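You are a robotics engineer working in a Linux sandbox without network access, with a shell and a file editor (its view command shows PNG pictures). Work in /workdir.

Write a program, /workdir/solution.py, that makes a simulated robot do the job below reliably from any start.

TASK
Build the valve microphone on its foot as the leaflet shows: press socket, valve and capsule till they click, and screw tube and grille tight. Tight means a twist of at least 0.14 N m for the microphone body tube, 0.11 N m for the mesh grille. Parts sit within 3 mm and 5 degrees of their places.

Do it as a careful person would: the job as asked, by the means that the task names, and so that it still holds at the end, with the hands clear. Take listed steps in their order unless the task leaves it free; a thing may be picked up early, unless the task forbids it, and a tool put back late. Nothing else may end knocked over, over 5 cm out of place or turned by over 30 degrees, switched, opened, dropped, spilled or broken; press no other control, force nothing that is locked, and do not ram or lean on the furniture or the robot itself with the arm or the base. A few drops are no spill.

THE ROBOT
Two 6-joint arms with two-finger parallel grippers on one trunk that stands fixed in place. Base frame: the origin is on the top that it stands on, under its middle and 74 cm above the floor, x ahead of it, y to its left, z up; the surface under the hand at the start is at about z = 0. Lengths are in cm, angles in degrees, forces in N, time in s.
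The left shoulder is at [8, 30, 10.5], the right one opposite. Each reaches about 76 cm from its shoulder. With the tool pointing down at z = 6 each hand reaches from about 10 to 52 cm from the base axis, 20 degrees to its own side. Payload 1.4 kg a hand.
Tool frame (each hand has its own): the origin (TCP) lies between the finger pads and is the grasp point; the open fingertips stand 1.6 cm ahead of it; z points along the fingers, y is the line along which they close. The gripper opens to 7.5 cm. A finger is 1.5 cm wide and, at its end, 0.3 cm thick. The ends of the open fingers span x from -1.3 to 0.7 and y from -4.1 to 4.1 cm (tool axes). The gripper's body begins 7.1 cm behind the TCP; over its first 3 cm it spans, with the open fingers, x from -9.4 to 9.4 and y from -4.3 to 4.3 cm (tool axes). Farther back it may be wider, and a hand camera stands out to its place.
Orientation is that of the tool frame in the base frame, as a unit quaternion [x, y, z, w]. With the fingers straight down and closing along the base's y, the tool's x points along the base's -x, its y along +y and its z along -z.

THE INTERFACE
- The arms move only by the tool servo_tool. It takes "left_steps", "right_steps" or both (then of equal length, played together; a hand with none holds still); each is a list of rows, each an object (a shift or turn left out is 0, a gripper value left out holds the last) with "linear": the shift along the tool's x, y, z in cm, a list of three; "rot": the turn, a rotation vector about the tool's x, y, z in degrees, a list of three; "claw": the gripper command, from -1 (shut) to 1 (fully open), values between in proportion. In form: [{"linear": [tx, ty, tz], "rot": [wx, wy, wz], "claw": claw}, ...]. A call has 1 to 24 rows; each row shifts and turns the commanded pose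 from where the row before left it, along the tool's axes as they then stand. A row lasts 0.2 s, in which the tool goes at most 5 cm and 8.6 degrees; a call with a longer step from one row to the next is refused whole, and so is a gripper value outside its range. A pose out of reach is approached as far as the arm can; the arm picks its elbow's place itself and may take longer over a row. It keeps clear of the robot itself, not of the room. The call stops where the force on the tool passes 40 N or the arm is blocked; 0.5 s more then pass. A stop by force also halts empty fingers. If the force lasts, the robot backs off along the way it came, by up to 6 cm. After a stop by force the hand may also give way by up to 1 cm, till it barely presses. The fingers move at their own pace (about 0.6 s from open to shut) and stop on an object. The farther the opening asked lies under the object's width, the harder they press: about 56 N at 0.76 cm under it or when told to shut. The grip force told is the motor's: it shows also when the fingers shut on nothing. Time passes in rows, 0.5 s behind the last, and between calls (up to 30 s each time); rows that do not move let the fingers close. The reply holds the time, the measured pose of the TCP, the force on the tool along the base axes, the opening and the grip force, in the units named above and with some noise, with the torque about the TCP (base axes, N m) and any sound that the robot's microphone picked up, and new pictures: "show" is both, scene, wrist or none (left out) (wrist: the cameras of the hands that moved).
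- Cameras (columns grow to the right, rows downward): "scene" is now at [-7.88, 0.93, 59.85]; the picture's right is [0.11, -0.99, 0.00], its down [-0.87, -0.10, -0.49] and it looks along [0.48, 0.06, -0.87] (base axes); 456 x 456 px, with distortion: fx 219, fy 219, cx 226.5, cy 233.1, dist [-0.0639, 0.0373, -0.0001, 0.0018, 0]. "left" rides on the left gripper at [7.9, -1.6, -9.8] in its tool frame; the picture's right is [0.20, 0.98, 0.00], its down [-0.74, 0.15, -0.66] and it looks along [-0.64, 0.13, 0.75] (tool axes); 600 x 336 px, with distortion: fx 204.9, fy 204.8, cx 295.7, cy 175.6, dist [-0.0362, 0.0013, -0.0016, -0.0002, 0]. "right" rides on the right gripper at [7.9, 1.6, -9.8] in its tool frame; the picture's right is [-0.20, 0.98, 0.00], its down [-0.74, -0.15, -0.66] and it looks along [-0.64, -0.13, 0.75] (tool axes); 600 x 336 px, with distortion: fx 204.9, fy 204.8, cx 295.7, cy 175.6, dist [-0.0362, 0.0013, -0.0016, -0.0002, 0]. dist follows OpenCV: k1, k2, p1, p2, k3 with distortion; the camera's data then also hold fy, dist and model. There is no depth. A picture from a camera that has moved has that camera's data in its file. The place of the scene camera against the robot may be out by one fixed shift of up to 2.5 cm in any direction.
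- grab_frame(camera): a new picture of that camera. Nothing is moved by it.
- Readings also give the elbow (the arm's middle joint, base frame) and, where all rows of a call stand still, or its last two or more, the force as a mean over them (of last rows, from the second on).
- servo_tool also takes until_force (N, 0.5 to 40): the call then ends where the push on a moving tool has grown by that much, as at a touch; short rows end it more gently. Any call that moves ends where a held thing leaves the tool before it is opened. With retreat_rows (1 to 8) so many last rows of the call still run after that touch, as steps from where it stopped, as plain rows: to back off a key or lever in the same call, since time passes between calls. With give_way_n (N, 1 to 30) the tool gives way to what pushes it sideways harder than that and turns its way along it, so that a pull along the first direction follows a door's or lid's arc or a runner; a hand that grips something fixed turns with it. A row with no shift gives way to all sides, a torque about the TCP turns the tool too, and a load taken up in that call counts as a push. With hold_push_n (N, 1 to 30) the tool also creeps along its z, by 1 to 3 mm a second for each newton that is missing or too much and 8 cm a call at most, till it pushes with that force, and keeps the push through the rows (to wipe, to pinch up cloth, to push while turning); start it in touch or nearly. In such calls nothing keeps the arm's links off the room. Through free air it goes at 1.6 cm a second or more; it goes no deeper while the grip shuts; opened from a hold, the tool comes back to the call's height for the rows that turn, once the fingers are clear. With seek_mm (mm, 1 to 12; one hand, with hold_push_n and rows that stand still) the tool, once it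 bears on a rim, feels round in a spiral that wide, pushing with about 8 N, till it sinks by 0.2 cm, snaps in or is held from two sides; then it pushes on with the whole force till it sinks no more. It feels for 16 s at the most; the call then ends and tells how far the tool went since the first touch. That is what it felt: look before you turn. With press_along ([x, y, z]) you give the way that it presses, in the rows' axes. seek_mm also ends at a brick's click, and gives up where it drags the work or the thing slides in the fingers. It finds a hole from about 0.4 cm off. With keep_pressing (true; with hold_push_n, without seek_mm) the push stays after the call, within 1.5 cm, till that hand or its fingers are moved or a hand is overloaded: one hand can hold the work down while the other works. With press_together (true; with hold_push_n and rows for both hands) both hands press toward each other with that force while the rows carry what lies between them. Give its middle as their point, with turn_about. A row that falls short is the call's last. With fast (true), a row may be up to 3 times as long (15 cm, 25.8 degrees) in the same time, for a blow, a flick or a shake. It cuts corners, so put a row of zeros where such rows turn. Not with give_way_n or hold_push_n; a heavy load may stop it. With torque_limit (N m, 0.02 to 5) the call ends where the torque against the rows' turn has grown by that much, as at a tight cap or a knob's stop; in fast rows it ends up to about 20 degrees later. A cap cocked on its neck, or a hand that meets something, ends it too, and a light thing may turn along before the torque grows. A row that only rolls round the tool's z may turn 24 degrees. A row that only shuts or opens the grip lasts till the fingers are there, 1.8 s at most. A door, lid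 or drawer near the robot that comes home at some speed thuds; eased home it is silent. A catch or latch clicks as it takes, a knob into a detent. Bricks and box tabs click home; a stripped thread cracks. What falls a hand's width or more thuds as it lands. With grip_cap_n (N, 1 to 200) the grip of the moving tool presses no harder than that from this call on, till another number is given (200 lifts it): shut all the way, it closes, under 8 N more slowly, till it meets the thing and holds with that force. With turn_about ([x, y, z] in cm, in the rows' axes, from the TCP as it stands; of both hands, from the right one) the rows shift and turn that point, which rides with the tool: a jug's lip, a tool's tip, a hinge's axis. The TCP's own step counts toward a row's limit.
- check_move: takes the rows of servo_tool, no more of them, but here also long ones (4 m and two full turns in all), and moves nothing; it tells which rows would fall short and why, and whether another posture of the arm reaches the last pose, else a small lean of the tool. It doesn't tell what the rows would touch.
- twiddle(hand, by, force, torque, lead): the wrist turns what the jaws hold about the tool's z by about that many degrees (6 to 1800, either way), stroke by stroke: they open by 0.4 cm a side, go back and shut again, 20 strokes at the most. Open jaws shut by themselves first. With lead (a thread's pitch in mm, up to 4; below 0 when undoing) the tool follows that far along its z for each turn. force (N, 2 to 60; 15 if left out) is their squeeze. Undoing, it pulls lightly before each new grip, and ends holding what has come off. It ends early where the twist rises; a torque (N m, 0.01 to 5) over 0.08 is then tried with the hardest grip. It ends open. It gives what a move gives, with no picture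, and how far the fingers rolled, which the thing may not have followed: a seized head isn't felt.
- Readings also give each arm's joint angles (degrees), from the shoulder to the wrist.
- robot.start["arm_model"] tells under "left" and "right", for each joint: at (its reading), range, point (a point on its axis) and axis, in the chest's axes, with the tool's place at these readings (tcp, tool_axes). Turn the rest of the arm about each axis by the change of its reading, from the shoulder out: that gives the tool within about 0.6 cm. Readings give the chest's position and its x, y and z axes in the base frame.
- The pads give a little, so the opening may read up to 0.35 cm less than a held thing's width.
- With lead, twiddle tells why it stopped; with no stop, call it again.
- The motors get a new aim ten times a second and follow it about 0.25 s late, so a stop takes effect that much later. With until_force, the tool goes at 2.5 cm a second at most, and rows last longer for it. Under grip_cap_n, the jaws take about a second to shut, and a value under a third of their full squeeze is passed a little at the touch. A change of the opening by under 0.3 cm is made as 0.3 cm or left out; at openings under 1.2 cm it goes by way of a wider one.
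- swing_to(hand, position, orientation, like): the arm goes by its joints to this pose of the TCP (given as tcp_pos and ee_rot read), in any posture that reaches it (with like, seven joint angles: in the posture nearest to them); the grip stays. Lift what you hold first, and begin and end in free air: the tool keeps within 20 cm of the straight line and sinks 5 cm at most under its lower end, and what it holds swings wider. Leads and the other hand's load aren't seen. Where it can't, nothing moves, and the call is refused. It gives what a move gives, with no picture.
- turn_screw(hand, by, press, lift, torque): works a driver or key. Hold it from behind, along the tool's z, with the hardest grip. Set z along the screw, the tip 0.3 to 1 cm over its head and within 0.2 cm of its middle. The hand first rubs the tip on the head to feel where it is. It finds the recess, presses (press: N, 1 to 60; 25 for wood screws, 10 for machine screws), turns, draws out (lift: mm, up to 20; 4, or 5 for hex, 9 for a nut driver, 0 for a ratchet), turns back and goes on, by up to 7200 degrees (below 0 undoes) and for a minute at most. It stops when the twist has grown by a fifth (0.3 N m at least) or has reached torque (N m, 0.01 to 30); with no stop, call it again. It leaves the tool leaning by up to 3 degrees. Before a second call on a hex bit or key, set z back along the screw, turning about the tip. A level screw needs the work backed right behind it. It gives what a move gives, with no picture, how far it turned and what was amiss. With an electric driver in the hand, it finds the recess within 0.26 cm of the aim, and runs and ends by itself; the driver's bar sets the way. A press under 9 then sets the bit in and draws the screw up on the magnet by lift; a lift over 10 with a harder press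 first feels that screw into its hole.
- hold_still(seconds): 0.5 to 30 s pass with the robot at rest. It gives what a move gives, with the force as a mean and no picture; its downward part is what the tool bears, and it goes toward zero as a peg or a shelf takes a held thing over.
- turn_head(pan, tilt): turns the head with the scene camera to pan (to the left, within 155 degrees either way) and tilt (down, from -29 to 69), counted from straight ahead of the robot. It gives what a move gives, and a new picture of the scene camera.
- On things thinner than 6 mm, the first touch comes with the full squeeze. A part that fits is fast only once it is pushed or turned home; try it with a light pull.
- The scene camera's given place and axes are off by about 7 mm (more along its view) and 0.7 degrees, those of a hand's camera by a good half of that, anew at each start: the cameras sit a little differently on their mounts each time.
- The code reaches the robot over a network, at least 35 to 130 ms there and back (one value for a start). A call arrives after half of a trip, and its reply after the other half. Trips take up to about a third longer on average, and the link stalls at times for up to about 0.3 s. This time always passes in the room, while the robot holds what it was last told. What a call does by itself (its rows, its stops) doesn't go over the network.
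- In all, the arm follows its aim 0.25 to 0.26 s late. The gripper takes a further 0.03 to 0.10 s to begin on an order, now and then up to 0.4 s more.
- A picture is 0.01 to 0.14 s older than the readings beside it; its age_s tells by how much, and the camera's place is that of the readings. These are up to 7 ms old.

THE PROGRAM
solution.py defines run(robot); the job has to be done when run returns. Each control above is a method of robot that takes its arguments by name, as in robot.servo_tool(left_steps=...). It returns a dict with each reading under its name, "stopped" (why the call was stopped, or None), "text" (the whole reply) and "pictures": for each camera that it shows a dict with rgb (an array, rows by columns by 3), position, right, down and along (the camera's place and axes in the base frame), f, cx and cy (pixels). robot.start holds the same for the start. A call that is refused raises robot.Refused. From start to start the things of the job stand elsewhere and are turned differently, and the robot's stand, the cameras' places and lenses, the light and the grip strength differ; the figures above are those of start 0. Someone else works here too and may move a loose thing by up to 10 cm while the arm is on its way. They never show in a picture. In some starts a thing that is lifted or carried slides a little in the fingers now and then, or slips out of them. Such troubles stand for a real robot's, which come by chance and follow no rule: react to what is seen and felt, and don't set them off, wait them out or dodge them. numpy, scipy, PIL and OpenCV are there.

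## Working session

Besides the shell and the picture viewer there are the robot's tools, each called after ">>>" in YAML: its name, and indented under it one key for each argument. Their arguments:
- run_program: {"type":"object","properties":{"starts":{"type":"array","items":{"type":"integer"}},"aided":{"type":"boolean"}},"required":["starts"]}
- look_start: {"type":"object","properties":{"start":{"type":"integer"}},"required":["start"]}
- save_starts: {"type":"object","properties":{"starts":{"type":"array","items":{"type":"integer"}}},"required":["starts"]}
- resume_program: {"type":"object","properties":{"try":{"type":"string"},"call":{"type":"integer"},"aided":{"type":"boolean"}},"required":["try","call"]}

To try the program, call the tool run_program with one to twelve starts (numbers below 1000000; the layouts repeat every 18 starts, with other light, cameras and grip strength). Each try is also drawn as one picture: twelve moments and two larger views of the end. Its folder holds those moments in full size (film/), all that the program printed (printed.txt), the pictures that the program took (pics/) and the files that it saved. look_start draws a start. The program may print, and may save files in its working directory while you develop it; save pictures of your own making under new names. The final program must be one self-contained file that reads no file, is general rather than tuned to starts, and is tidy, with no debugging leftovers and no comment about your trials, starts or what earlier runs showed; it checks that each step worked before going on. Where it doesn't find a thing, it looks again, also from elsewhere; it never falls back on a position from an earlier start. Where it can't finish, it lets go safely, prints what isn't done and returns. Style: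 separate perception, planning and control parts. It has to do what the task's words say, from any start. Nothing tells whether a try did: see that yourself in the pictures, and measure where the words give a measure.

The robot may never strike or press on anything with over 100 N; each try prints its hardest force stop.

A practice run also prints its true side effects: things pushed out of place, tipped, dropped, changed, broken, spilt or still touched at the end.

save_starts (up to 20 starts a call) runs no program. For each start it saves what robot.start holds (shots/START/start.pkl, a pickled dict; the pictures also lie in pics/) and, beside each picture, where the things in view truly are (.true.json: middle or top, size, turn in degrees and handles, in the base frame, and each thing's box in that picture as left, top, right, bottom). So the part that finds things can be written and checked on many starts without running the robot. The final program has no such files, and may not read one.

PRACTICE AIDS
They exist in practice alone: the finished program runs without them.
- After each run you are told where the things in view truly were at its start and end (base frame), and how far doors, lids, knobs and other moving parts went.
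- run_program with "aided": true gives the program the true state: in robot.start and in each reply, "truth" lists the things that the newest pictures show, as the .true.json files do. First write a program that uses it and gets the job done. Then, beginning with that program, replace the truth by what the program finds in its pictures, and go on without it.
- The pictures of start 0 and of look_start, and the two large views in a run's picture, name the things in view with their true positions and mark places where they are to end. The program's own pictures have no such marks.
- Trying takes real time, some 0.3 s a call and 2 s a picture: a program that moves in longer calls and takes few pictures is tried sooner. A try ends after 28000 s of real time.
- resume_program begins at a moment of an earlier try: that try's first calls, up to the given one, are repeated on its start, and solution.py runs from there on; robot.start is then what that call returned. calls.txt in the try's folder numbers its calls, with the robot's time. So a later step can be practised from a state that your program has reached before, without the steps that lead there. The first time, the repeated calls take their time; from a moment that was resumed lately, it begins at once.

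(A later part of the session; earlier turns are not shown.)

```bash
cd /workdir; cat dev/src/g_hand.py dev/src/h_job.py | head -c 29000
```

```text
# ======================================================================================================
# Control: the two hands
# ======================================================================================================

REST = {"linear": [0, 0, 0]}
STIFFNESS = np.array([80.0, 80, 80, 10, 10, 10])
SHOULDER = 1


class Trouble(Exception):
    """A step did not work out."""


class Body:
    """The robot, its latest reply, and how many parts it has heard click home and not come out again."""

    def __init__(self, robot):
        self.robot, self.reply, self.clicks = robot, robot.start, 0
        self.left, self.right = self.hands = [Hand(self, name) for name in ("left", "right")]
        self.left.other, self.right.other = self.right, self.left

    def call(self, control, **arguments):
        try:
            self.reply = getattr(self.robot, control)(**arguments)
        except self.robot.Refused as refusal:
            raise Trouble(f"the robot refused a call: {refusal}")
        heard = " ".join(line for line in self.reply["text"].splitlines() if line.startswith("heard"))
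        self.clicks += heard.count("snap") + heard.count("click") - heard.count("pop")
        for hand in self.hands:
            hand.read(self.reply)
        return self.reply

    def shoot(self, camera):
        hand = next((hand for hand in self.hands if hand.name == camera), None)
        reply = hand.servo([REST], show="wrist") if hand else self.left.servo([REST], show="scene")
        return Shot(camera, reply["pictures"][camera], self.hands)


class Lag:
    """How far each joint stays behind its command: a sag, and friction against the way it last turned."""

    def __init__(self):
        self.values = np.column_stack([np.zeros(6), [0.4, 0.8, 0.75, 0.55, 0.55, 0.6]])
        self.covariance = np.tile(np.diag([0.3, 0.1]) ** 2, (6, 1, 1))

    def expected(self, ways):
        return self.values[:, 0] + ways * self.values[:, 1]

    def doubt(self, sag):
        self.covariance[:, 0, 0] += np.square(sag)

    def learn(self, ways, lags):
        """Takes in the lags of the joints that have turned; a way of 0 says that one has not."""
        rows = np.column_stack([np.abs(ways), ways])
        spread = np.einsum("jab,jb->ja", self.covariance, rows)
        gains = spread / ((spread * rows).sum(1, keepdims=True) + 0.16 ** 2)
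        self.values += gains * (lags - self.expected(ways))[:, None]
        self.covariance -= gains[:, :, None] * spread[:, None, :]


class Hand:
    """Moves one arm. It keeps track of its command, of the joints' lag and of where they stand in their play."""

    def __init__(self, body, name):
        start = body.robot.start
        self.body, self.name, self.other = body, name, None
        self.arm, self.motors = (Arm(start["arm_model"][name], np.array(start["chest position"])) for _ in range(2))
        self.q, self.play, self.lag = None, np.zeros(6), Lag()
        self.read(start)
        self.command = self.q
        self.mount = inv(self.motors.forward(self.q)) @ camera_pose(start["pictures"][name])

    def read(self, reply):
        told = pose(reply[self.name + "_tcp_pos"], Rotation.from_quat(reply[self.name + "_ee_rot"]).as_matrix())
        angles = np.array(reply[self.name + "_joint angles"])[self.arm.real]
        tools, J = self.motors.jacobians(angles)
        weighted = J[0].T * [25, 25, 25, 0.5, 0.5, 0.5]
        q = angles + np.linalg.solve(weighted @ J[0] + np.eye(6), weighted @ difference(told, tools[0]))
        if self.q is not None:
            self.play = np.clip(self.play + q - self.q, -BACKLASH, BACKLASH)
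        self.q, self.width = q, reply[self.name + "_width"]
        self.squeeze, self.torque = reply[self.name + "_finger_force"], np.array(reply[self.name + "_torque"])

    @property
    def posture(self):
        return self.q - self.play

    @property
    def T(self):
        return self.arm.forward(self.posture)

    def servo(self, rows, **options):
        return self.body.call("servo_tool", **{self.name + "_steps": rows}, **options)

    def send(self, aims):
        """Sends the command through these joint angles, one set a row, and lets the arm settle."""
        tools = self.motors.forward(np.vstack([self.command, aims]))
        steps = [inv(a) @ b for a, b in zip(tools, tools[1:])]
        rows = [{"linear": step[:3, 3].tolist(), "rot": rotvec(step[:3, :3]).tolist()} for step in steps]
        stopped = self.servo(rows + [REST])["stopped"]
        self.command = aims[-1]
        if stopped:
            self.command = self.q + self.lag.expected(0)
            self.lag.doubt(1.0)
            raise Trouble(f"the {self.name} arm was stopped: {stopped}")

    def follow(self, postures, free=True):
        """Runs through the postures, each joint led by its lag and play. Only in free air is the lag learnt."""
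        aim, reached, ways = self.command, self.posture, np.zeros(6)
        for first in range(0, len(postures), 23):
            aims, before = [], self.q
            for posture in postures[first:first + 23]:
                turning = np.abs(posture - reached) > 0.1
                ways, reached = np.where(turning, np.sign(posture - reached), ways), np.where(turning, posture, reached)
                aim = np.where(turning, posture + ways * BACKLASH + self.lag.expected(ways), aim)
                aims.append(aim)
            self.send(aims)
            self.lag.doubt(0.03 + min(0.006 * np.abs(self.q - before).sum(), 0.3))
        if free:
            self.lag.learn(ways * (np.abs(self.q - before) > 0.1), self.command - self.q)

    def travel(self, way):
        """Goes along straight lines between postures, easing into and out of each."""
        for start, end in zip(way, way[1:]):
            tools = self.arm.forward(np.linspace(start, end, 9))
            turn = sum(norm(difference(b, a)[3:]) for a, b in zip(tools, tools[1:]))
            length = norm(np.diff(tools[:, :3, 3], axis=0)).sum()
            count = int(max(length / 2.4, turn / 4.8, np.abs(end - start).max() / 5)) + 4
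            pace = np.cumsum(np.minimum(np.minimum(np.arange(count) + 1, count - np.arange(count)), 3))
            self.follow(start + (end - start) * pace[:, None] / pace[-1])

    def postures_for(self, targets):
        postures, reach = self.arm.inverse(targets, self.posture)
        if reach.min() < -0.5:
            raise Trouble(f"the {self.name} hand cannot reach")
        return postures

    def glide(self, target, tolerance=0.15, tries=4, free=True):
        """Moves the tool straight to the target and corrects until its fingertips are within the tolerance."""
        for _ in range(tries):
            T = self.T
            twist = difference(target, T)
            if norm(twist[:3]) + 0.04 * norm(twist[3:]) < tolerance:
                break
            count = int(max(norm(twist[:3]) / 0.6, norm(twist[3:]) / 2.5)) + 1
            self.follow(self.postures_for([nudged(T, twist * (k + 1) / count) for k in range(count)]), free)

    def _rates(self, point):
        """How a point that rides with the tool moves, and the tool turns, for a degree of each joint."""
        tools, J = self.arm.jacobians(self.posture)
        return J[0, :3] + np.cross(np.radians(J[0, 3:].T), point - tools[0, :3, 3]).T, J[0, 3:]

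    def drop_by(self, point, depth, free=True):
        """Lowers a point that rides with the tool by the shoulder alone, so that the other joints stay where they stick."""
        turn = -depth / self._rates(point)[0][2, SHOULDER]
        self.follow(self.posture + np.outer([0.5, 1], np.eye(6)[SHOULDER] * turn), free)

    def miss(self, point, goal):
        """How far the point would pass beside the goal, were it lowered by the shoulder alone."""
        fall = self._rates(point)[0][:, SHOULDER]
        return (goal - point - fall * (goal - point)[2] / fall[2])[:2]

    def aim(self, held, goal, gap, tolerance):
        """Brings the underside of a held part the gap above the goal, on the way that drop_by takes to it.

        A joint that slips lands a little at random, so few are turned at a time, till the result is good.
        """
        for attempt in range(12):
            part = self.T @ held
            point, (moves, turns) = part[:3, 3], self._rates(part[:3, 3])
            miss, height = self.miss(point, goal), point[2] - goal[2]
            if norm(miss) < tolerance * (1 + attempt / 12) and gap / 2 < height < 2 * gap:
                return
            sideways = moves[:2] - np.outer(moves[:2, SHOULDER], moves[2] / moves[2, SHOULDER])
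            tilts = turns[:2] - np.outer(turns[:2, SHOULDER], moves[2] / moves[2, SHOULDER])
            effect, wanted = np.vstack([sideways, 0.035 * tilts]), np.r_[miss, 0.035 * turn_between(part[:3, 2], Z)[:2]]
            options = []
            for joints in itertools.chain(*(itertools.combinations((0, 2, 3, 4, 5), count) for count in (1, 2))):
                steps = np.zeros(6)
                steps[list(joints)] = np.linalg.lstsq(effect[:, joints], wanted, rcond=None)[0].clip(-3, 3)
                scatter = sum(((0.13 + BACKLASH[joint] / 3) * norm(sideways[:, joint])) ** 2 for joint in joints)
                options.append((norm(wanted - effect @ steps) ** 2 + scatter / 3, steps))
            steps = min(options, key=lambda option: option[0])[1] * (norm(miss) >= tolerance)
            rise = gap - height - moves[2] @ steps
            steps[SHOULDER] = rise / moves[2, SHOULDER] * (abs(rise) > gap / 3)
            run_up = (np.abs(steps) < 0.35) * np.sign(steps) * 0.45 * np.where(moves[2] * steps > 0, 1, -1)
            run_up[SHOULDER] = 0
            self.follow(self.posture + np.array([steps + run_up] * 2 + [steps] * 2))

    def lean(self, target, force, point):
        """Holds the tool at the target while it presses with the force at the point, by winding up its joints."""
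        posture = self.postures_for(target)[0]
        moves, _ = self._rates(point)
        torques = np.degrees(moves).T @ force / 100
        ways = np.tanh(np.degrees(torques / STIFFNESS) + posture - self.posture)
        aim = posture + self.play + self.lag.expected(ways) + np.degrees(torques / STIFFNESS)
        count = int(np.abs(aim - self.command).max() / 2) + 2
        self.send(np.linspace(self.command, aim, count + 1)[1:])

    def relax(self, push=0):
        """Takes the strain out of the joints, all but a downward push."""
        self.lean(self.T, -push * Z, self.T[:3, 3])

    def set_opening(self, width, force=200):
        self.servo([{"claw": float(np.clip(2 * width / FULL_OPENING - 1, -1, 1))}, REST], grip_cap_n=force)

    def shut(self, force):
        self.servo([{"claw": -1}] + [REST] * 3, grip_cap_n=force)
        self.lag.doubt(np.array([0, 0.2, 0.2, 0.5, 0.4, 0.2]))
# ======================================================================================================
# Control: moving about and looking
# ======================================================================================================


class Mover:
    """Moves the hands through the scene, and keeps the scene up to date by looking."""

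    def __init__(self, robot):
        self.body = Body(robot)
        self.hands = self.body.hands
        self.scene = Scene(self.hands)
        self.rng = np.random.default_rng(0)

    def room(self, hand, **options):
        load = self.scene.load_of(hand)
        return Room(self.scene, hand, hand.width, load and load_points(load), **options)

    def over_foot(self, part):
        """Whether the part is in line with the foot, and no higher than where it arrives."""
        if not self.scene.foot.known:
            return False
        offset, height, tilt = self.scene.on_foot(part)
        return offset < 1.0 and tilt < 12 and height < max(part.fit.mouths) + ARRIVAL + 1

    def withdraw(self, hand, height=0):
        """Takes the hand, with what it holds, into free air."""
        load = self.scene.load_of(hand)
        if load and self.over_foot(load):
            self.hover(load, self.scene.foot.T, max(load.fit.mouths) + ARRIVAL, 0.5)
        hand.glide(hand.T @ self.room(hand).way_out(hand.posture, height), 0.5, tries=1)

    def go(self, hand, posture, high=False):
        """Takes a free way to the posture; if high, one that passes over the parts wherever they may be."""
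        self.withdraw(hand, KIT_HEIGHT * high)
        way = self.room(hand, high=high).route(hand.posture, posture, self.rng)
        if way is None:
            raise Trouble(f"the {hand.name} arm finds no free way")
        hand.travel(way)

    def park(self, hand):
        if np.abs(hand.posture - PARKED).max() > 3:
            self.go(hand, PARKED, high=True)

    def hover(self, part, place, height, tolerance):
        """Brings a held part in line with the place, so high above it."""
        hand = part.bearer
        hand.glide(aligned(hand.T, part.local, place[:3, 3] + Z * height, place[:3, 2]), tolerance)

    def check_hold(self, hand):
        load = self.scene.load_of(hand)
        if load and hand.width < load.fit.width - 0.9:
            load.lose()
            raise Trouble(f"the {load.name} has slipped out of the fingers")

    def look(self, hand, closely=None):
        """Looks with the hand's camera. A change that bears on what the hand is doing ends that step."""
        shot = self.body.shoot(hand.name)
        self.check_hold(hand)
        for part in self.scene.look(shot, closely):
            place = part.middle if part.known else part.last_seen
            if not part.held and (part in (closely, self.scene.foot) or norm(place - hand.T[:3, 3]) < 20):
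                raise Trouble(f"the {part.name} is not where it was")

    def view_spots(self, hands, spots, wanted):
        """Takes the picture that shows most of the wanted spots, and marks these as less wanted."""
        options = [(hand, *choose_viewpoint(self.scene, hand, spots, wanted, self.rng)) for hand in hands]
        hand, posture, shown = max(options, key=lambda option: option[2] @ wanted)
        if posture is None:
            raise Trouble("no hand can be brought to look")
        self.park(hand.other)
        self.go(hand, posture, high=True)
        wanted *= 1 - 0.8 * shown
        return self.body.shoot(hand.name)

    def survey(self):
        """Finds the board, learns the errors of the arms and cameras, and finds the parts."""
        scene = self.scene
        shots = [self.body.shoot(camera) for camera in ("scene", "left", "right")]
        if not scene.find_board(shots[0]):
            raise Trouble("the kit board is not to be seen")
        for hand in self.hands:
            hand.travel([hand.posture, RAISED])
        spots = apply(scene.board, [(x, y, 2.5) for x in range(-18, 13, 2) for y in range(-34, 35, 2)])
        wanted = np.ones(len(spots))
        shots += [self.view_spots([hand], spots, wanted) for hand in self.hands for _ in range(3)]
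        self.park(self.hands[-1])
        shots.append(self.body.shoot("scene"))
        scene.calibrate(shots)
        scene.seek([scene.canvas_of(shot) for shot in shots])

    def inspect(self, part):
        """Looks at a part from one more place."""
        spots = part.middle + self.rng.normal(size=(8, 3)) * [3, 3, 0]
        self.scene.look(self.view_spots(self.hands, spots, np.ones(len(spots))), closely=part)

    def find(self, part):
        """Looks for a lost part from the head and from several places, first where it was last seen."""
        scene, canvases = self.scene, []
        spots = apply(scene.board, [(x, y, 2.5) for x in range(-28, 15, 2) for y in range(-50, 41, 2)])
        spots = spots[scene.on_table(spots)]
        wanted = np.exp(-0.5 * (norm((spots - part.last_seen)[:, :2]) / 7) ** 2) + 0.02
        free = [hand for hand in self.hands if not scene.load_of(hand)]
        for attempt in range(int(part is not scene.foot), 10):
            scene.look(self.view_spots(free, spots, wanted) if attempt % 4 else self.body.shoot("scene"))
            canvases.append(scene.canvas)
            scene.seek(canvases[-4:])
            if part.known:
                return
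        part.given_up = True
        raise Trouble(f"the {part.name} cannot be found")


# ======================================================================================================
# Control: taking parts and putting them on
# ======================================================================================================

GAP = 0.3
SOFT_SQUEEZE = 0.4
TURNING_GRIP = 20
LET_GO = np.array([0.1, 0.1, 0.2, 2, 2, 0])


class Fitter(Mover):
    """The steps of the work. Each one ends in Trouble if it does not work out."""

    def __init__(self, robot):
        super().__init__(robot)
        self.planner = Planner(self.scene, self.rng)

    def close_in(self, hold):
        """Brings the fingers to a hold, in stages, looking at the part anew at each."""
        if hold is None:
            raise Trouble("no hand can reach the part")
        hand, part = hold.hand, hold.part
        self.park(hand.other)
        self.withdraw(hand)
        hand.set_opening(hold.opening)
        out = self.room(hand).way_out(hold.posture)
        self.go(hand, hand.arm.inverse(hand.arm.forward(hold.posture) @ out, hold.posture)[0][0])
        self.look(hand, closely=part)
        for share in (1, 0.35, 0):
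            tool = part.T @ inv(hold.grasp)
            target = nudged(tool, share * difference(tool @ out, tool))
            if self.room(hand, leave_out=[part]).clearance(hand.postures_for(target))[0] < -0.05:
                raise Trouble(f"there is no room to get at the {part.name}")
            hand.glide(target, 0.1 + 0.2 * share)
            self.look(hand)
        hand.glide(part.T @ inv(hold.grasp), 0.15)

    def grip(self, hand, part, force):
        if force:
            hand.shut(force)
        else:
            hand.set_opening(part.fit.width - SOFT_SQUEEZE)
        if not -0.6 < hand.width - part.fit.width < 0.3:
            raise Trouble(f"the fingers have not closed on the {part.name} as they should")

    def take(self, hold):
        hand, part = hold.hand, hold.part
        self.close_in(hold)
        self.grip(hand, part, part.fit.grip)
        part.put(centred(part, inv(hand.T) @ part.T), hand, IN_HAND)
        hand.glide(shifted(hand.T, Z * LIFT), 0.5, tries=2)
        self.look(hand, closely=part)

    def carry(self, part, goal):
        hand = part.bearer
        score, posture = self.planner.arrival(part, hand, part.local, goal)
        if score == -np.inf:
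            raise Trouble(f"the {part.name} cannot be put down as it is held")
        self.park(hand.other)
        self.go(hand, posture)

    def new_clicks(self):
        """How many more parts have been heard to click home than are noted as done."""
        return self.body.clicks - sum(part.done and part.fit.clicks for part in self.scene.parts.values())

    def heed_clicks(self):
        """Notes the next part as home if it has clicked, and the last one as loose if it has popped out again."""
        part = self.scene.next_part()
        done = [other for other in self.scene.parts.values() if other.done]
        if self.new_clicks() > 0 and part and part.fit.clicks and not part.held:
            self.scene.fix(part)
        elif self.new_clicks() < 0 and done[-1].fit.clicks:
            done[-1].put(done[-1].T, None, LET_GO)
            done[-1].done = False
        elif self.new_clicks() < 0:
            print("A part that is built in was heard to come loose.")
            self.body.clicks += 1

    def let_go(self, hand, part):
        hand.set_opening(opening_for(part, 1.3))
        self.heed_clicks()
        self.withdraw(hand)
        self.look(hand)

    def lay_down(self, part, goal):
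        hand = part.bearer
        self.carry(part, goal)
        for height in (1.0, 0.0):
            self.look(hand)
            self.hover(part, goal, height, 0.12)
        part.put(goal, None, np.array([0.4, 0.4, 0.04, 0.4, 0.4, 5 * is_lying(goal)]))
        self.let_go(hand, part)

    def line_up(self, part, mouth, tolerance, offset):
        """Brings the held part just over a mouth, looking and correcting till it would pass in."""
        hand = part.bearer
        for attempt in range(7):
            self.look(hand)
            axis, point = shifted(self.scene.foot.T, offset), part.T[:3, 3]
            goal, tilt = axis[:3, 3] + Z * mouth, self.scene.on_foot(part).tilt
            miss, height = norm(hand.miss(point, goal)), point[2] - goal[2]
            if miss < tolerance * (1 + attempt / 4) and GAP / 3 < height < 2 * GAP and tilt < 1.5 + attempt / 3:
                return
            if not 0 < height < 3 * GAP or miss > 0.4 or tilt > 1.5:
                self.hover(part, axis, mouth + 1.3 * GAP, 0.15)
            hand.aim(part.local, goal, GAP, 0.7 * tolerance)
        raise Trouble(f"the {part.name} cannot be lined up")

    def bear_down(self, part, offset, depth, force):
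        """Leads the held part so much lower along the foot's axis, leaning on it with the force. Tells how far it went."""
        hand, before = part.bearer, self.scene.on_foot(part).height
        position = self.scene.foot.T[:3, 3] + offset + Z * (before - depth)
        hand.lean(aligned(hand.T, part.local, position, Z), -Z * force, part.T[:3, 3])
        self.check_hold(hand)
        return before - self.scene.on_foot(part).height

    def insert(self, part, offset):
        """Lowers the held part onto what is built and presses it if it is to click. Lets go only if it has gone in."""
        hand, fit, scene = part.bearer, part.fit, self.scene
        for mouth, tolerance in fit.mouths.items():
            if scene.on_foot(part).height > mouth - 0.5 or mouth == min(fit.mouths):
                self.line_up(part, mouth, tolerance, offset)
                hand.drop_by(part.T[:3, 3], scene.on_foot(part).height - mouth + GAP, free=False)
        while scene.on_foot(part).height > fit.rest + 0.05:
            if self.bear_down(part, offset, min(scene.on_foot(part).height - fit.rest, 0.5), 3) < 0.1:
                break
        for force in np.linspace(8, fit.press, 8) if fit.clicks else ():
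            clicked = self.new_clicks() > 0
            self.bear_down(part, offset, 0, force)
            if clicked:
                break
        hand.relax(5 * fit.clicks)
        if self.new_clicks() <= 0:
            self.look(hand)
            if scene.on_foot(part).height > (fit.rest + min(fit.mouths)) / 2 + 0.1:
                raise Trouble(f"the {part.name} has not gone in")
        part.put(part.T, None, LET_GO)
        part.sense = 0.0
        self.let_go(hand, part)

    def press_home(self, part):
        """Presses a part that stands loose in its place with the fingertips."""
        hold = self.planner.push(part)
        self.close_in(hold)
        hand, start = hold.hand, hold.hand.T
        tips = apply(hold.grasp, Z * (part.fit.crown[0] + 0.6))
        travel = 0.6 + self.scene.on_foot(part).height - part.fit.seat
        for force in np.r_[[3] * int(travel / 0.4 + 1), np.linspace(6, part.fit.press + 3, 8)]:
            depth, clicked = min(start[2, 3] - hand.T[2, 3] + 0.5, travel), self.new_clicks() > 0
            hand.lean(shifted(start, -Z * depth), -Z * force, apply(hand.T, tips))
            if clicked:
                break
        hand.relax()
        hand.glide(start, 0.3, tries=2)
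        part.put(shifted(part.T, -Z * (travel - 0.6) / 2), None, LET_GO)
        self.heed_clicks()
        self.withdraw(hand)
        self.look(hand, closely=part)

    def twist(self, hand, axis, turn, limit, free_torques):
        """Turns what the fingers hold about the upright axis, in steps, till the torque has grown by the limit."""
        start, done, extra = hand.T, 0, 0
        while done < turn and extra < limit:
            step = min(4 if extra > 0.08 else 8, turn - done)
            targets = [turned_about(start, axis, -Z * angle) for angle in done + step * np.array([0.5, 1])]
            hand.follow(hand.postures_for(targets), free=False)
            done, extra = done + step, hand.torque[2] - np.median(free_torques)
            if extra < 0.1 or len(free_torques) < 10:
                free_torques.append(hand.torque[2])
        hand.relax()
        return done, extra >= limit

    def screw(self, part):
        """Screws a part down stroke by stroke, till two strokes in a row find it tight at its seat."""
        hold, turn = self.planner.stroke(part)
        self.close_in(hold)
        hand, total, tight, free_torques = hold.hand, 0, 0, [0.1]
        while tight < 2:
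            if total > 1900:
                raise Trouble(f"the {part.name} does not come tight")
            self.grip(hand, part, TURNING_GRIP + max(total - 1200, 0) / 40)
            done, resisted = self.twist(hand, part.middle, turn, part.fit.twist + 0.12, free_torques)
            total, tight = total + done, (tight + 1) * resisted
            hand.set_opening(hold.opening)
            angles = np.linspace(0, done, int(done / 6) + 2)[1:]
            hand.follow(hand.postures_for([turned_about(hand.T, part.middle, Z * angle) for angle in angles]))
            part.put(part.T, None, LET_GO / 2)
            self.look(hand)
            hand.glide(part.T @ inv(hold.grasp), 0.1)
        if self.scene.on_foot(part).height > part.fit.seat + 0.25:
            raise Trouble(f"the {part.name} binds before it is home")


# ======================================================================================================
# The job
# ======================================================================================================

MOST_STEPS = 30
SURE_SENSE = 2.5


class Job(Fitter):
    """Decides the next step from what is known, so that it can go on from wherever a mishap has left things."""

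    def __init__(self, robot):
        super().__init__(robot)
        self.tried = {part: collections.Counter() for part in self.scene.parts.values()}

    def build(self):
        for part in iter(self.scene.next_part, None):
            tried = self.tried[part]
            tried["steps"] += 1
            if tried["steps"] > MOST_STEPS:
                raise Trouble(f"the {part.name} would not go on")
            self.planner.chance = 0.02 * tried["troubles"]
            try:
                self.advance(part, tried)
            except Trouble as trouble:
                if not tried[str(trouble)]:
                    print(f"While fitting the {part.name}: {trouble}.")
                tried.update(["troubles", str(trouble)])
                self.recover()
            self.heed_clicks()

    def advance(self, part, tried):
        """Takes one step toward getting the part home."""
        scene, fit = self.scene, part.fit
        load = next((other for other in scene.parts.values() if other.held), None)
        lost = [other for other in scene.lost() if other in (part, scene.foot) or not (load or other.given_up)]
        if lost:
            return self.find(lost[0])
        if part.name == "valve" and not load and part.sense < SURE_SENSE and tried["looks"] < 3 + 2 * tried["insertions"]:
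            tried["looks"] += 1
            return self.inspect(part)
        if load is part and self.over_foot(part):
            offset = 0.1 * np.sqrt(max(tried["insertions"] - 1, 0)) * heading(137.5 * tried["insertions"])
            tried["insertions"] += 1
            return self.insert(part, offset)
        offset, height, tilt = scene.on_foot(part)
        if not load and offset < 0.4 and tilt < 6:
            if fit.twist and height < fit.rest + 0.2:
                self.screw(part)
                return scene.fix(part)
            if not (fit.twist or fit.clicks) and height < fit.seat + 0.25:
                return scene.fix(part)
            if fit.press and height < min(fit.mouths) + 0.1 and tried["presses"] < max(tried["insertions"], 1):
                tried["presses"] += 1
                return self.press_home(part)
        return self.transfer(self.planner.stow(load, part) if load and load is not part else self.planner.fetch(part))

    def transfer(self, plan):
        if plan is None:
            raise Trouble("no hand can take it to its place")
        part = plan.hold.part
        if not part.held:
            self.take(plan.hold)
        if plan.goal is not None:
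            self.lay_down(part, plan.goal)
        elif not self.over_foot(part):
            self.carry(part, None)

    def recover(self):
        """Takes the strain out of the arms and opens the fingers that hold nothing that they should."""
        for hand in self.hands:
            with contextlib.suppress(Trouble):
                self.check_hold(hand)
            if hand.squeeze > 4 and not self.scene.load_of(hand):
                with contextlib.suppress(Trouble):
                    hand.relax()
                hand.set_opening(hand.width + 1.4)

    def finish(self):
        """Lays down whatever is still
```

```bash
cd /workdir; cat dev/src/g_hand.py dev/src/h_job.py | tail -c +29001
```

```text
 held and takes the hands clear."""
        for hand, _ in itertools.product(self.hands, range(3)):
            with contextlib.suppress(Trouble):
                self.recover()
                if self.scene.load_of(hand):
                    self.transfer(self.planner.stow(self.scene.load_of(hand)))
                self.park(hand)


def run(robot):
    job = Job(robot)
    try:
        job.survey()
        job.build()
    except Trouble as trouble:
        left = ", ".join(name for name in FITS if not job.scene.parts[name].done)
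        print(f"Stopped: {trouble}. Not done: {left}.")
    job.finish()
```

```bash
cd /workdir; cat dev/src/f_plan.py dev/src/f_plan2.py
```

```text
# ======================================================================================================
# Planning: clearance and paths
# ======================================================================================================

PARKED = np.array([-35.0, -12, 90, 75, 90, 0])
RAISED = np.array([0.0, -10, 92, 80, 90, 0])
CLEAR = 1.8


class Room:
    """What one hand has to keep clear of, with its fingers at some opening and with what it carries."""

    def __init__(self, scene, hand, width, load=None, leave_out=(), other_arm=True, high=False):
        self.arm, self.scene = hand.arm, scene
        self.fixtures = [LEAFLET, BESIDE_BOARD] + [KIT_SPACE] * high
        self.points = finger_points(width) if load is None else np.vstack([finger_points(width), load])
        self.cylinders = [cylinder for part in scene.standing() if part not in leave_out for cylinder in part.cylinders()]
        self.cylinders.append((apply(scene.board, RING_PLACE), Z, RING.radius, RING.length))
        self.cylinders.append((scene.origin, Z, 6.5, 70))
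        other = hand.other
        posture = other.posture if other_arm else PARKED
        middles, radii = other.arm.balls(posture)
        fingers = apply(other.arm.forward(posture), finger_points(other.width)[::3])
        self.other_arm = Balls(np.vstack([middles[0], fingers]), np.r_[radii, np.ones(len(fingers))] + 1.5)

    def _distance(self, points):
        on_board = apply(inv(self.scene.board), points)
        distances = [points[..., 2], box_distance(on_board, pose(), BOARD_HALF + Z * BOARD_TOP)]
        distances += [fixture.distance(on_board) for fixture in self.fixtures]
        distances += [cylinder_distance(points, *cylinder) for cylinder in self.cylinders]
        return np.min(distances, axis=0)

    def clearance(self, postures):
        """For each posture, the least gap of the fingers and the load, or of the rest less an allowance."""
        postures = np.atleast_2d(postures)
        points = carried(self.arm.forward(postures), self.points)
        middles, radii = self.arm.balls(postures)
        own_base = cylinder_distance(middles[:, 11:], self.arm.base, Z, 6.0, 15.0) - radii[11:]
        bulk = np.minimum(self._distance(middles), self.other_arm.distance(middles)) - radii
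        fine = np.minimum(self._distance(points).min(1), self.other_arm.distance(points[:, ::3]).min(1))
        return np.minimum(fine, np.minimum(bulk.min(1), own_base.min(1)) - 0.6)

    def passable(self, start, end, margin):
        """Whether the straight way between two postures keeps the margin, or at least that of its ends."""
        line = np.linspace(start, end, int(np.abs(end - start).max() / 2) + 3)
        if len(line) > 12 and self.clearance(line[3:-3:4]).min() < -3:
            return False
        gaps = self.clearance(line)
        steps = np.arange(len(line))
        return bool((gaps >= np.minimum(margin, np.minimum(gaps[0] + 0.1 * steps, gaps[-1] + 0.1 * steps[::-1]) - 0.15)).all())

    def route(self, start, goal, rng, margin=CLEAR):
        """Postures from start to goal with a free straight way between each two, or None."""
        if self.passable(start, goal, margin):
            return [start, goal]
        trees = [[start]], [[goal]]
        for attempt in range(260):
            grown, met = trees[attempt % 2], trees[1 - attempt % 2]
            way = grown[rng.integers(len(grown)) if attempt > 30 else 0]
            spread = min(3 + attempt / 6, 22) * np.array([1, 0.7, 0.7, 1.2, 1, 1.5])
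            step = rng.uniform(0, 0.4) * (met[0][0] - way[-1]) + rng.normal(0, spread) + rng.uniform() * np.array([0, -12, -22, 0, 0, 0])
            via = np.clip(way[-1] + step, self.arm.limits[:, 0] + 3, self.arm.limits[:, 1] - 3)
            if self.clearance(via)[0] < margin or not self.passable(way[-1], via, margin):
                continue
            grown.append(way + [via])
            for rest in [met[0]] + sorted(met[1:], key=lambda other: norm(other[-1] - via))[:3]:
                if self.passable(via, rest[-1], margin):
                    joined = grown[-1] + rest[::-1]
                    return self._shortened(joined[::-1] if attempt % 2 else joined, margin)
        return None

    def _shortened(self, way, margin):
        for skip in range(len(way) - 1, 1, -1):
            for first in range(len(way) - skip):
                if self.passable(way[first], way[first + skip], margin):
                    return self._shortened(way[:first + 1] + way[first + skip:], margin)
        return way

    def way_out(self, posture, height=0):
        """A straight move, as a pose in the tool's axes, into free air and above some height.

        The fingers stay in their own planes, so that they slide off whatever lies between them.
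        """
        T, gap = self.arm.forward(posture), self.clearance(posture)[0]
        slants, turns = np.array(list(itertools.product(range(-75, 76, 15), (0, -2.5, 2.5)))).T
        twists = np.hstack([rot(np.outer(slants, Y)) @ -Z @ T[:3, :3].T, np.outer(turns, T[:3, 1])])
        costs, postures, found = 0.1 * np.abs(turns) + 0.002 * np.abs(slants), posture, []
        for step in range(15):
            tools = np.array([nudged(T, step * twist) for twist in twists])
            postures, reach = self.arm.inverse(tools, postures)
            gaps = self.clearance(postures)
            if step:
                possible = (reach > min(self.arm.room(posture), 2) - 0.5) & (gaps > min(gap, 0.5) - 0.15)
                costs += np.where(possible, 0.1 / gaps.clip(0.15, CLEAR) + 0.2 / reach.clip(1), np.inf)
            lowest = carried(tools, self.points)[..., 2].min(1)
            totals = costs + 3 * (CLEAR + 0.2 - gaps).clip(0) + 0.5 * (height - lowest).clip(0)
            found.append((totals.min(), inv(T) @ tools[totals.argmin()]))
            if min(total for total, _ in found) <= costs.min():
                break
        return min(found, key=lambda entry: entry[0])[1]


def pointing(yaw, pitch):
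    """The tool turned from straight down so that its camera looks toward the yaw, its fingers pitched that way."""
    return rot([0, 0, yaw]) @ rot([0, -pitch, 0]) @ DOWN


def choose_viewpoint(scene, hand, spots, wanted, rng):
    """The posture whose camera best shows the spots that are still wanted, and how well it shows each of them."""
    room = Room(scene, hand, hand.width, other_arm=False, high=True)
    postures = rng.uniform([-50, -25, 50, 20, 55, -110], [85, 30, 140, 86, 125, 110], (3000, 6))
    tools = hand.arm.forward(postures)
    seen = carried(np.linalg.inv(tools @ hand.mount), spots)
    framed = (np.abs(seen[..., :2]) < seen[..., 2:] * [1.25, 0.72]).all(-1)
    rays = spots - (tools @ hand.mount)[:, None, :3, 3]
    shown = framed * np.minimum(24 / norm(rays), 1) ** 2 * np.minimum(-1.3 * unit(rays)[..., 2], 1)
    ranked = np.argsort(-shown @ wanted)[:1000]
    ranked = ranked[room.clearance(postures[ranked]) > 2.2][:40]
    if not len(ranked):
        return None, np.zeros(len(spots))
    fingers = Fingers(Guess(pose()), hand.width)
    shown = shown[ranked] * [~fingers.hides(apply(inv(T), spots), hand.mount[:3, 3]) for T in tools[ranked]]
    best = np.argmax(shown @ wanted)
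    return postures[ranked[best]], shown[best]
# ======================================================================================================
# Planning: holds and transfers
# ======================================================================================================

FULL_OPENING = 7.5
LIFT = 2.5
ARRIVAL = 1.5
SPINS = np.array([pose(rotation=rot([0, 0, angle])) for angle in range(0, 360, 10)])

# Ways to open the fingers round a part: how much wider than it, how far askew to it, and what that costs.
TAKING_STYLES = ((2.0, 0, 0), (1.1, 0, 0.5), (2.9, 30, 1.0), (2.9, -30, 1.0))

# A hold's grasp is the part's pose in the tool. A transfer with no goal ends on the foot.
Hold = collections.namedtuple("Hold", "score part hand grasp opening posture")
Transfer = collections.namedtuple("Transfer", "score hold goal")


def best_plan(plans):
    return max((plan for plan in plans if plan and plan.score > -np.inf), key=lambda plan: plan.score, default=None)


def opening_for(part, slack=2.0):
    return min(part.fit.width + slack, FULL_OPENING)


def grasp_of(part, pitch, lying):
    """The part's pose in the tool, with the fingers pitched so much from its axis."""
    depth = max(1.6 - part.fit.width / 4, 0.4) if lying else 0.9
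    R = pointing(0, pitch).T
    return pose(Z * depth - R[:, 2] * part.fit.hold[lying], R)


def centred(part, grasp):
    """The grasp once the closing fingers have brought the part's axis midway between them."""
    contact = apply(grasp, Z * part.fit.hold[is_lying(part.T)])
    return shifted(turned_about(grasp, contact, turn_between(grasp[:3, 2], grasp[:3, 2] * [1, 0, 1])), -Y * contact[1])


def load_points(part):
    """Points round the bulk of a held part, in the tool's axes."""
    ring = np.array([heading(angle) for angle in range(0, 360, 45)])
    return apply(part.local, np.vstack([ring * radius + Z * height for radius, low, high in part.solid.bulk
                                        for height in np.linspace(low, high, int((high - low) / 2.5) + 2)]))


def aligned(tool, held, position, axis):
    """The tool's pose, turned as little as may be, that puts the held part at the position and along the axis."""
    T = tool @ held
    return pose(position, rot(turn_between(T[:3, 2], axis)) @ T[:3, :3]) @ inv(held)


def rated(room, tools, lift, allowance):
    """Rates tool poses by reach and clearance, as they are and lifted. Also gives the postures for both."""
    good = np.flatnonzero(tools[:, 2, 2] < -0.15)
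    postures, reach, gaps = np.zeros((2, len(tools), 6)), np.full(len(tools), 20.0), np.ones(len(tools))
    for raised in (0, 1):
        if len(good):
            seeds = postures[0, good] if raised else None
            postures[raised, good], spare = room.arm.inverse(pose(Z * lift * raised) @ tools[good], seeds)
            reach[good] = np.minimum(reach[good], spare)
            good = good[spare > 2]
        if len(good):
            gaps[good] = np.minimum(gaps[good], room.clearance(postures[raised, good]) + allowance)
            good = good[gaps[good] > 0.12]
    scores = np.full(len(tools), -np.inf)
    scores[good] = -4 / reach[good] - 0.15 / gaps[good] - 0.3 * (postures[0, good, 5] / 110) ** 2
    return scores, postures[0], postures[1]


def level_hold(tools, lying):
    """Whether each tool comes from above, its fingers side by side if the part lies."""
    return (tools[:, 2, 2] < -0.5) & (np.abs(tools[:, 2, 1]) < (0.18 if lying else 1))


class Planner:
    """Chooses holds and places. Chance blurs the scores a little, so that a plan that failed is not simply repeated."""

    def __init__(self, scene, rng):
        self.scene, self.rng, self.chance = scene, rng, 0.0

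    def _rated(self, hand, opening, leave_out, tools, lift):
        room = Room(self.scene, hand, opening, leave_out=leave_out, other_arm=False)
        scores, *postures = rated(room, tools, lift, 0.3 * leave_out[0].held)
        return (scores + self.chance * self.rng.normal(size=len(scores)), *postures)

    def takes(self, part, without=None):
        """The best hold on the part for each hand, pitch and opening, the best first."""
        if part.held:
            return [Hold(0, part, part.bearer, part.local, None, None)]
        holds, lying = [], is_lying(part.T)
        for hand, pitch in itertools.product(self.scene.hands, range(-144, 145, 8)):
            square = part.T @ np.linalg.inv(grasp_of(part, pitch, lying) @ SPINS)
            square = square[level_hold(square, lying)]
            for slack, skew, cost in TAKING_STYLES if len(square) else ():
                if skew and not (lying and part.name == "valve"):
                    break
                tools = turned_about(pose(), apply(part.T, Z * part.fit.hold[lying]), Z * skew) @ square
                opening = opening_for(part, slack)
                scores, postures, _ = self._rated(hand, opening, [part, without], tools, LIFT)
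                best = scores.argmax()
                holds.append(Hold(scores[best] - cost, part, hand, inv(tools[best]) @ part.T, opening, postures[best]))
                if scores[best] > -1:
                    break
        return sorted((hold for hold in holds if hold.score > -np.inf), key=lambda hold: -hold.score)

    def arrival(self, part, hand, grasp, goal):
        """How well a part so held can be put at the goal, or else on the foot, and the posture just above it."""
        onto_foot, lift = goal is None, LIFT
        if onto_foot:
            goal, lift = self.scene.foot.T @ pose(Z * part.fit.seat), max(part.fit.mouths) + ARRIVAL - part.fit.seat
        tools = goal @ SPINS @ inv(grasp)
        tools = tools[level_hold(tools, True)] if is_lying(goal) else tools
        if not len(tools):
            return -np.inf, None
        scores, _, arrivals = self._rated(hand, opening_for(part, 1.0), [part], tools, lift)
        pitch = np.degrees(np.arctan2(-grasp[0, 2], -grasp[2, 2]))
        awkward = ((pitch - 12) / 70) ** 2 + (pitch < -10) if onto_foot else 0
        return scores.max() - awkward, arrivals[scores.argmax()]

    def _transfer(self, holds, goal):
        best = None
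        for hold in holds:
            if best is None or hold.score - 0.35 > best.score:
                score = hold.score + self.arrival(hold.part, hold.hand, centred(hold.part, hold.grasp), goal)[0]
                best = best_plan([best, Transfer(score, hold, goal)])
        return best

    def _resting_places(self, part, lying):
        """Poses for the part on the board, well clear of the other things, with a score for how clear they are."""
        board, radius, length = self.scene.board, part.solid.radius, part.solid.length
        spots = apply(board, [(x, y, BOARD_TOP) for x in range(-8, 9, 2) for y in range(-28, 29, 2)])
        if lying:
            places = np.array([along(spot + Z * radius - heading(yaw) * length / 2, heading(yaw))
                               for spot in spots for yaw in range(0, 360, 20)])
        else:
            places = np.array([pose(spot) for spot in spots])
        core = carried(places, np.linspace(0 * Z, length * Z, 5))
        cylinders = Room(self.scene, self.scene.hands[0], 0, leave_out=[part]).cylinders
        gaps = np.min([cylinder_distance(core, *cylinder).min(1) for cylinder in cylinders], axis=0) - radius
        gaps = np.minimum(gaps, (FELT_HALF[:2] - np.abs(apply(inv(board), core)[..., :2])).min((1, 2)) - 0.5)
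        places, gaps = places[gaps > 1.5], gaps[gaps > 1.5]
        return places, -2 / gaps.clip(0, 5) - 0.01 * norm(places[:, :3, 3] - part.T[:3, 3])

    def _to_one_of(self, holds, places, merits):
        """A transfer to the best of the places that the holds can serve, and that place's index."""
        tried, found = [], []
        for index in np.argsort(-merits)[:(merits > -np.inf).sum()]:
            if all(norm(difference(places[index], other) / [5, 5, 5, 30, 30, 30]) > 1 for other in tried):
                tried.append(places[index])
                plan = self._transfer(holds, places[index])
                found += [(plan.score + merits[index], plan, index)] if plan else []
                if len(tried) >= (8 if found else 40):
                    break
        return max(found, key=lambda entry: entry[0])[1:] if found else (None, None)

    def _relay(self, part, holds):
        """A transfer that lays the part down where it can be taken well for the foot, scored as that second take."""
        plans = []
        for lying in (True, False) if part.name != "valve" else (True,):
            places, merits = self._resting_places(part, lying)
            seconds = np.full(len(places), -np.inf)
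            for hand, pitch in itertools.product(self.scene.hands, (48, 56, 64) if lying else (16, 32)):
                grasp = grasp_of(part, pitch, lying)
                score = self.arrival(part, hand, grasp, None)[0]
                if score > -np.inf and len(places):
                    turns = [bearing(-T[2] if lying else T[:3, 3] - hand.arm.base) for T in places]
                    tools = places @ np.array([pose(rotation=rot(turn * Z)) for turn in turns]) @ inv(grasp)
                    seconds = np.maximum(seconds, score + self._rated(hand, opening_for(part), [part], tools, LIFT)[0])
            plan, index = self._to_one_of(holds, places, seconds + merits)
            plans.append(plan and plan._replace(score=seconds[index] + min(plan.score + 2.5, 0)))
        return best_plan(plans)

    def stow(self, part, away_from=None):
        """A transfer of the part to any free place."""
        holds, plans = self.takes(part), []
        for lying in (True, False) if part.name != "valve" else (True,):
            places, merits = self._resting_places(part, lying)
            if away_from and away_from.known:
                merits = np.where(norm(carried(places, Z[None] * part.solid.length / 2)[:, 0] - away_from.middle) > 13, merits, -np.inf)
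            plan = self._to_one_of(holds, places, merits)[0]
            plans.append(plan and plan._replace(score=plan.score - lying))
        return best_plan(plans)

    def fetch(self, part):
        """The next transfer toward getting the part onto the foot: straight there, by a stop, or of a part in its way."""
        holds = self.takes(part)
        direct = self._transfer(holds, None)
        if direct and direct.score > -2.5 - 3 * self.chance:
            return direct
        relay = self._relay(part, holds) if holds else None
        best = best_plan([direct, relay and relay._replace(score=relay.score - 0.7)])
        if part.held or (best and best.score > -3.5):
            return best
        loose = [other for other in self.scene.standing() if other.fit and not other.done and other is not part]
        for other in sorted(loose, key=lambda other: norm(other.middle - part.middle))[:3]:
            freed = self.takes(part, other)
            if freed and (not holds or freed[0].score > holds[0].score + 0.5):
                return self.stow(other, part) or best
        return best

    def stroke(self, part):
        """The best hold from above for turning a part on the foot clockwise, and how far one stroke can go."""
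        found = []
        for hand, pitch in itertools.product(self.scene.hands, range(0, 41, 8)):
            grasps, opening = grasp_of(part, pitch, False) @ SPINS, opening_for(part)
            scores, postures, _ = self._rated(hand, opening, [part], part.T @ np.linalg.inv(grasps), 0.5)
            joined = np.abs(np.roll(postures, -1, 0) - postures).max(1) < 25
            for first, count in itertools.product(range(len(grasps)), (4, 6, 9, 12)):
                span = (first + np.arange(count + 1)) % len(grasps)
                if joined[span[:-1]].all() and scores[span].min() > -np.inf:
                    score = scores[span].min() + count / 8 - pitch / 25
                    found.append((Hold(score, part, hand, grasps[first], opening, postures[first]), 10 * count))
        return max(found, key=lambda entry: entry[0].score, default=(None, 0))

    def push(self, part):
        """The best way to set the fingertips a little over the crown of a part, to press it home."""
        holds, (crown, opening) = [], part.fit.crown
        for hand, pitch in itertools.product(self.scene.hands, range(0, 49, 8)):
            R = pointing(0, pitch).T
            grasps = pose([-0.45 * (pitch > 0), 0, 1.6] - R[:, 2] * (crown + 0.6), R) @ SPINS
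            scores, postures, _ = self._rated(hand, opening, [part], part.T @ np.linalg.inv(grasps), 0.5)
            best = scores.argmax()
            holds.append(Hold(scores[best] - pitch / 25, part, hand, grasps[best], opening, postures[best]))
        return best_plan(holds)
```

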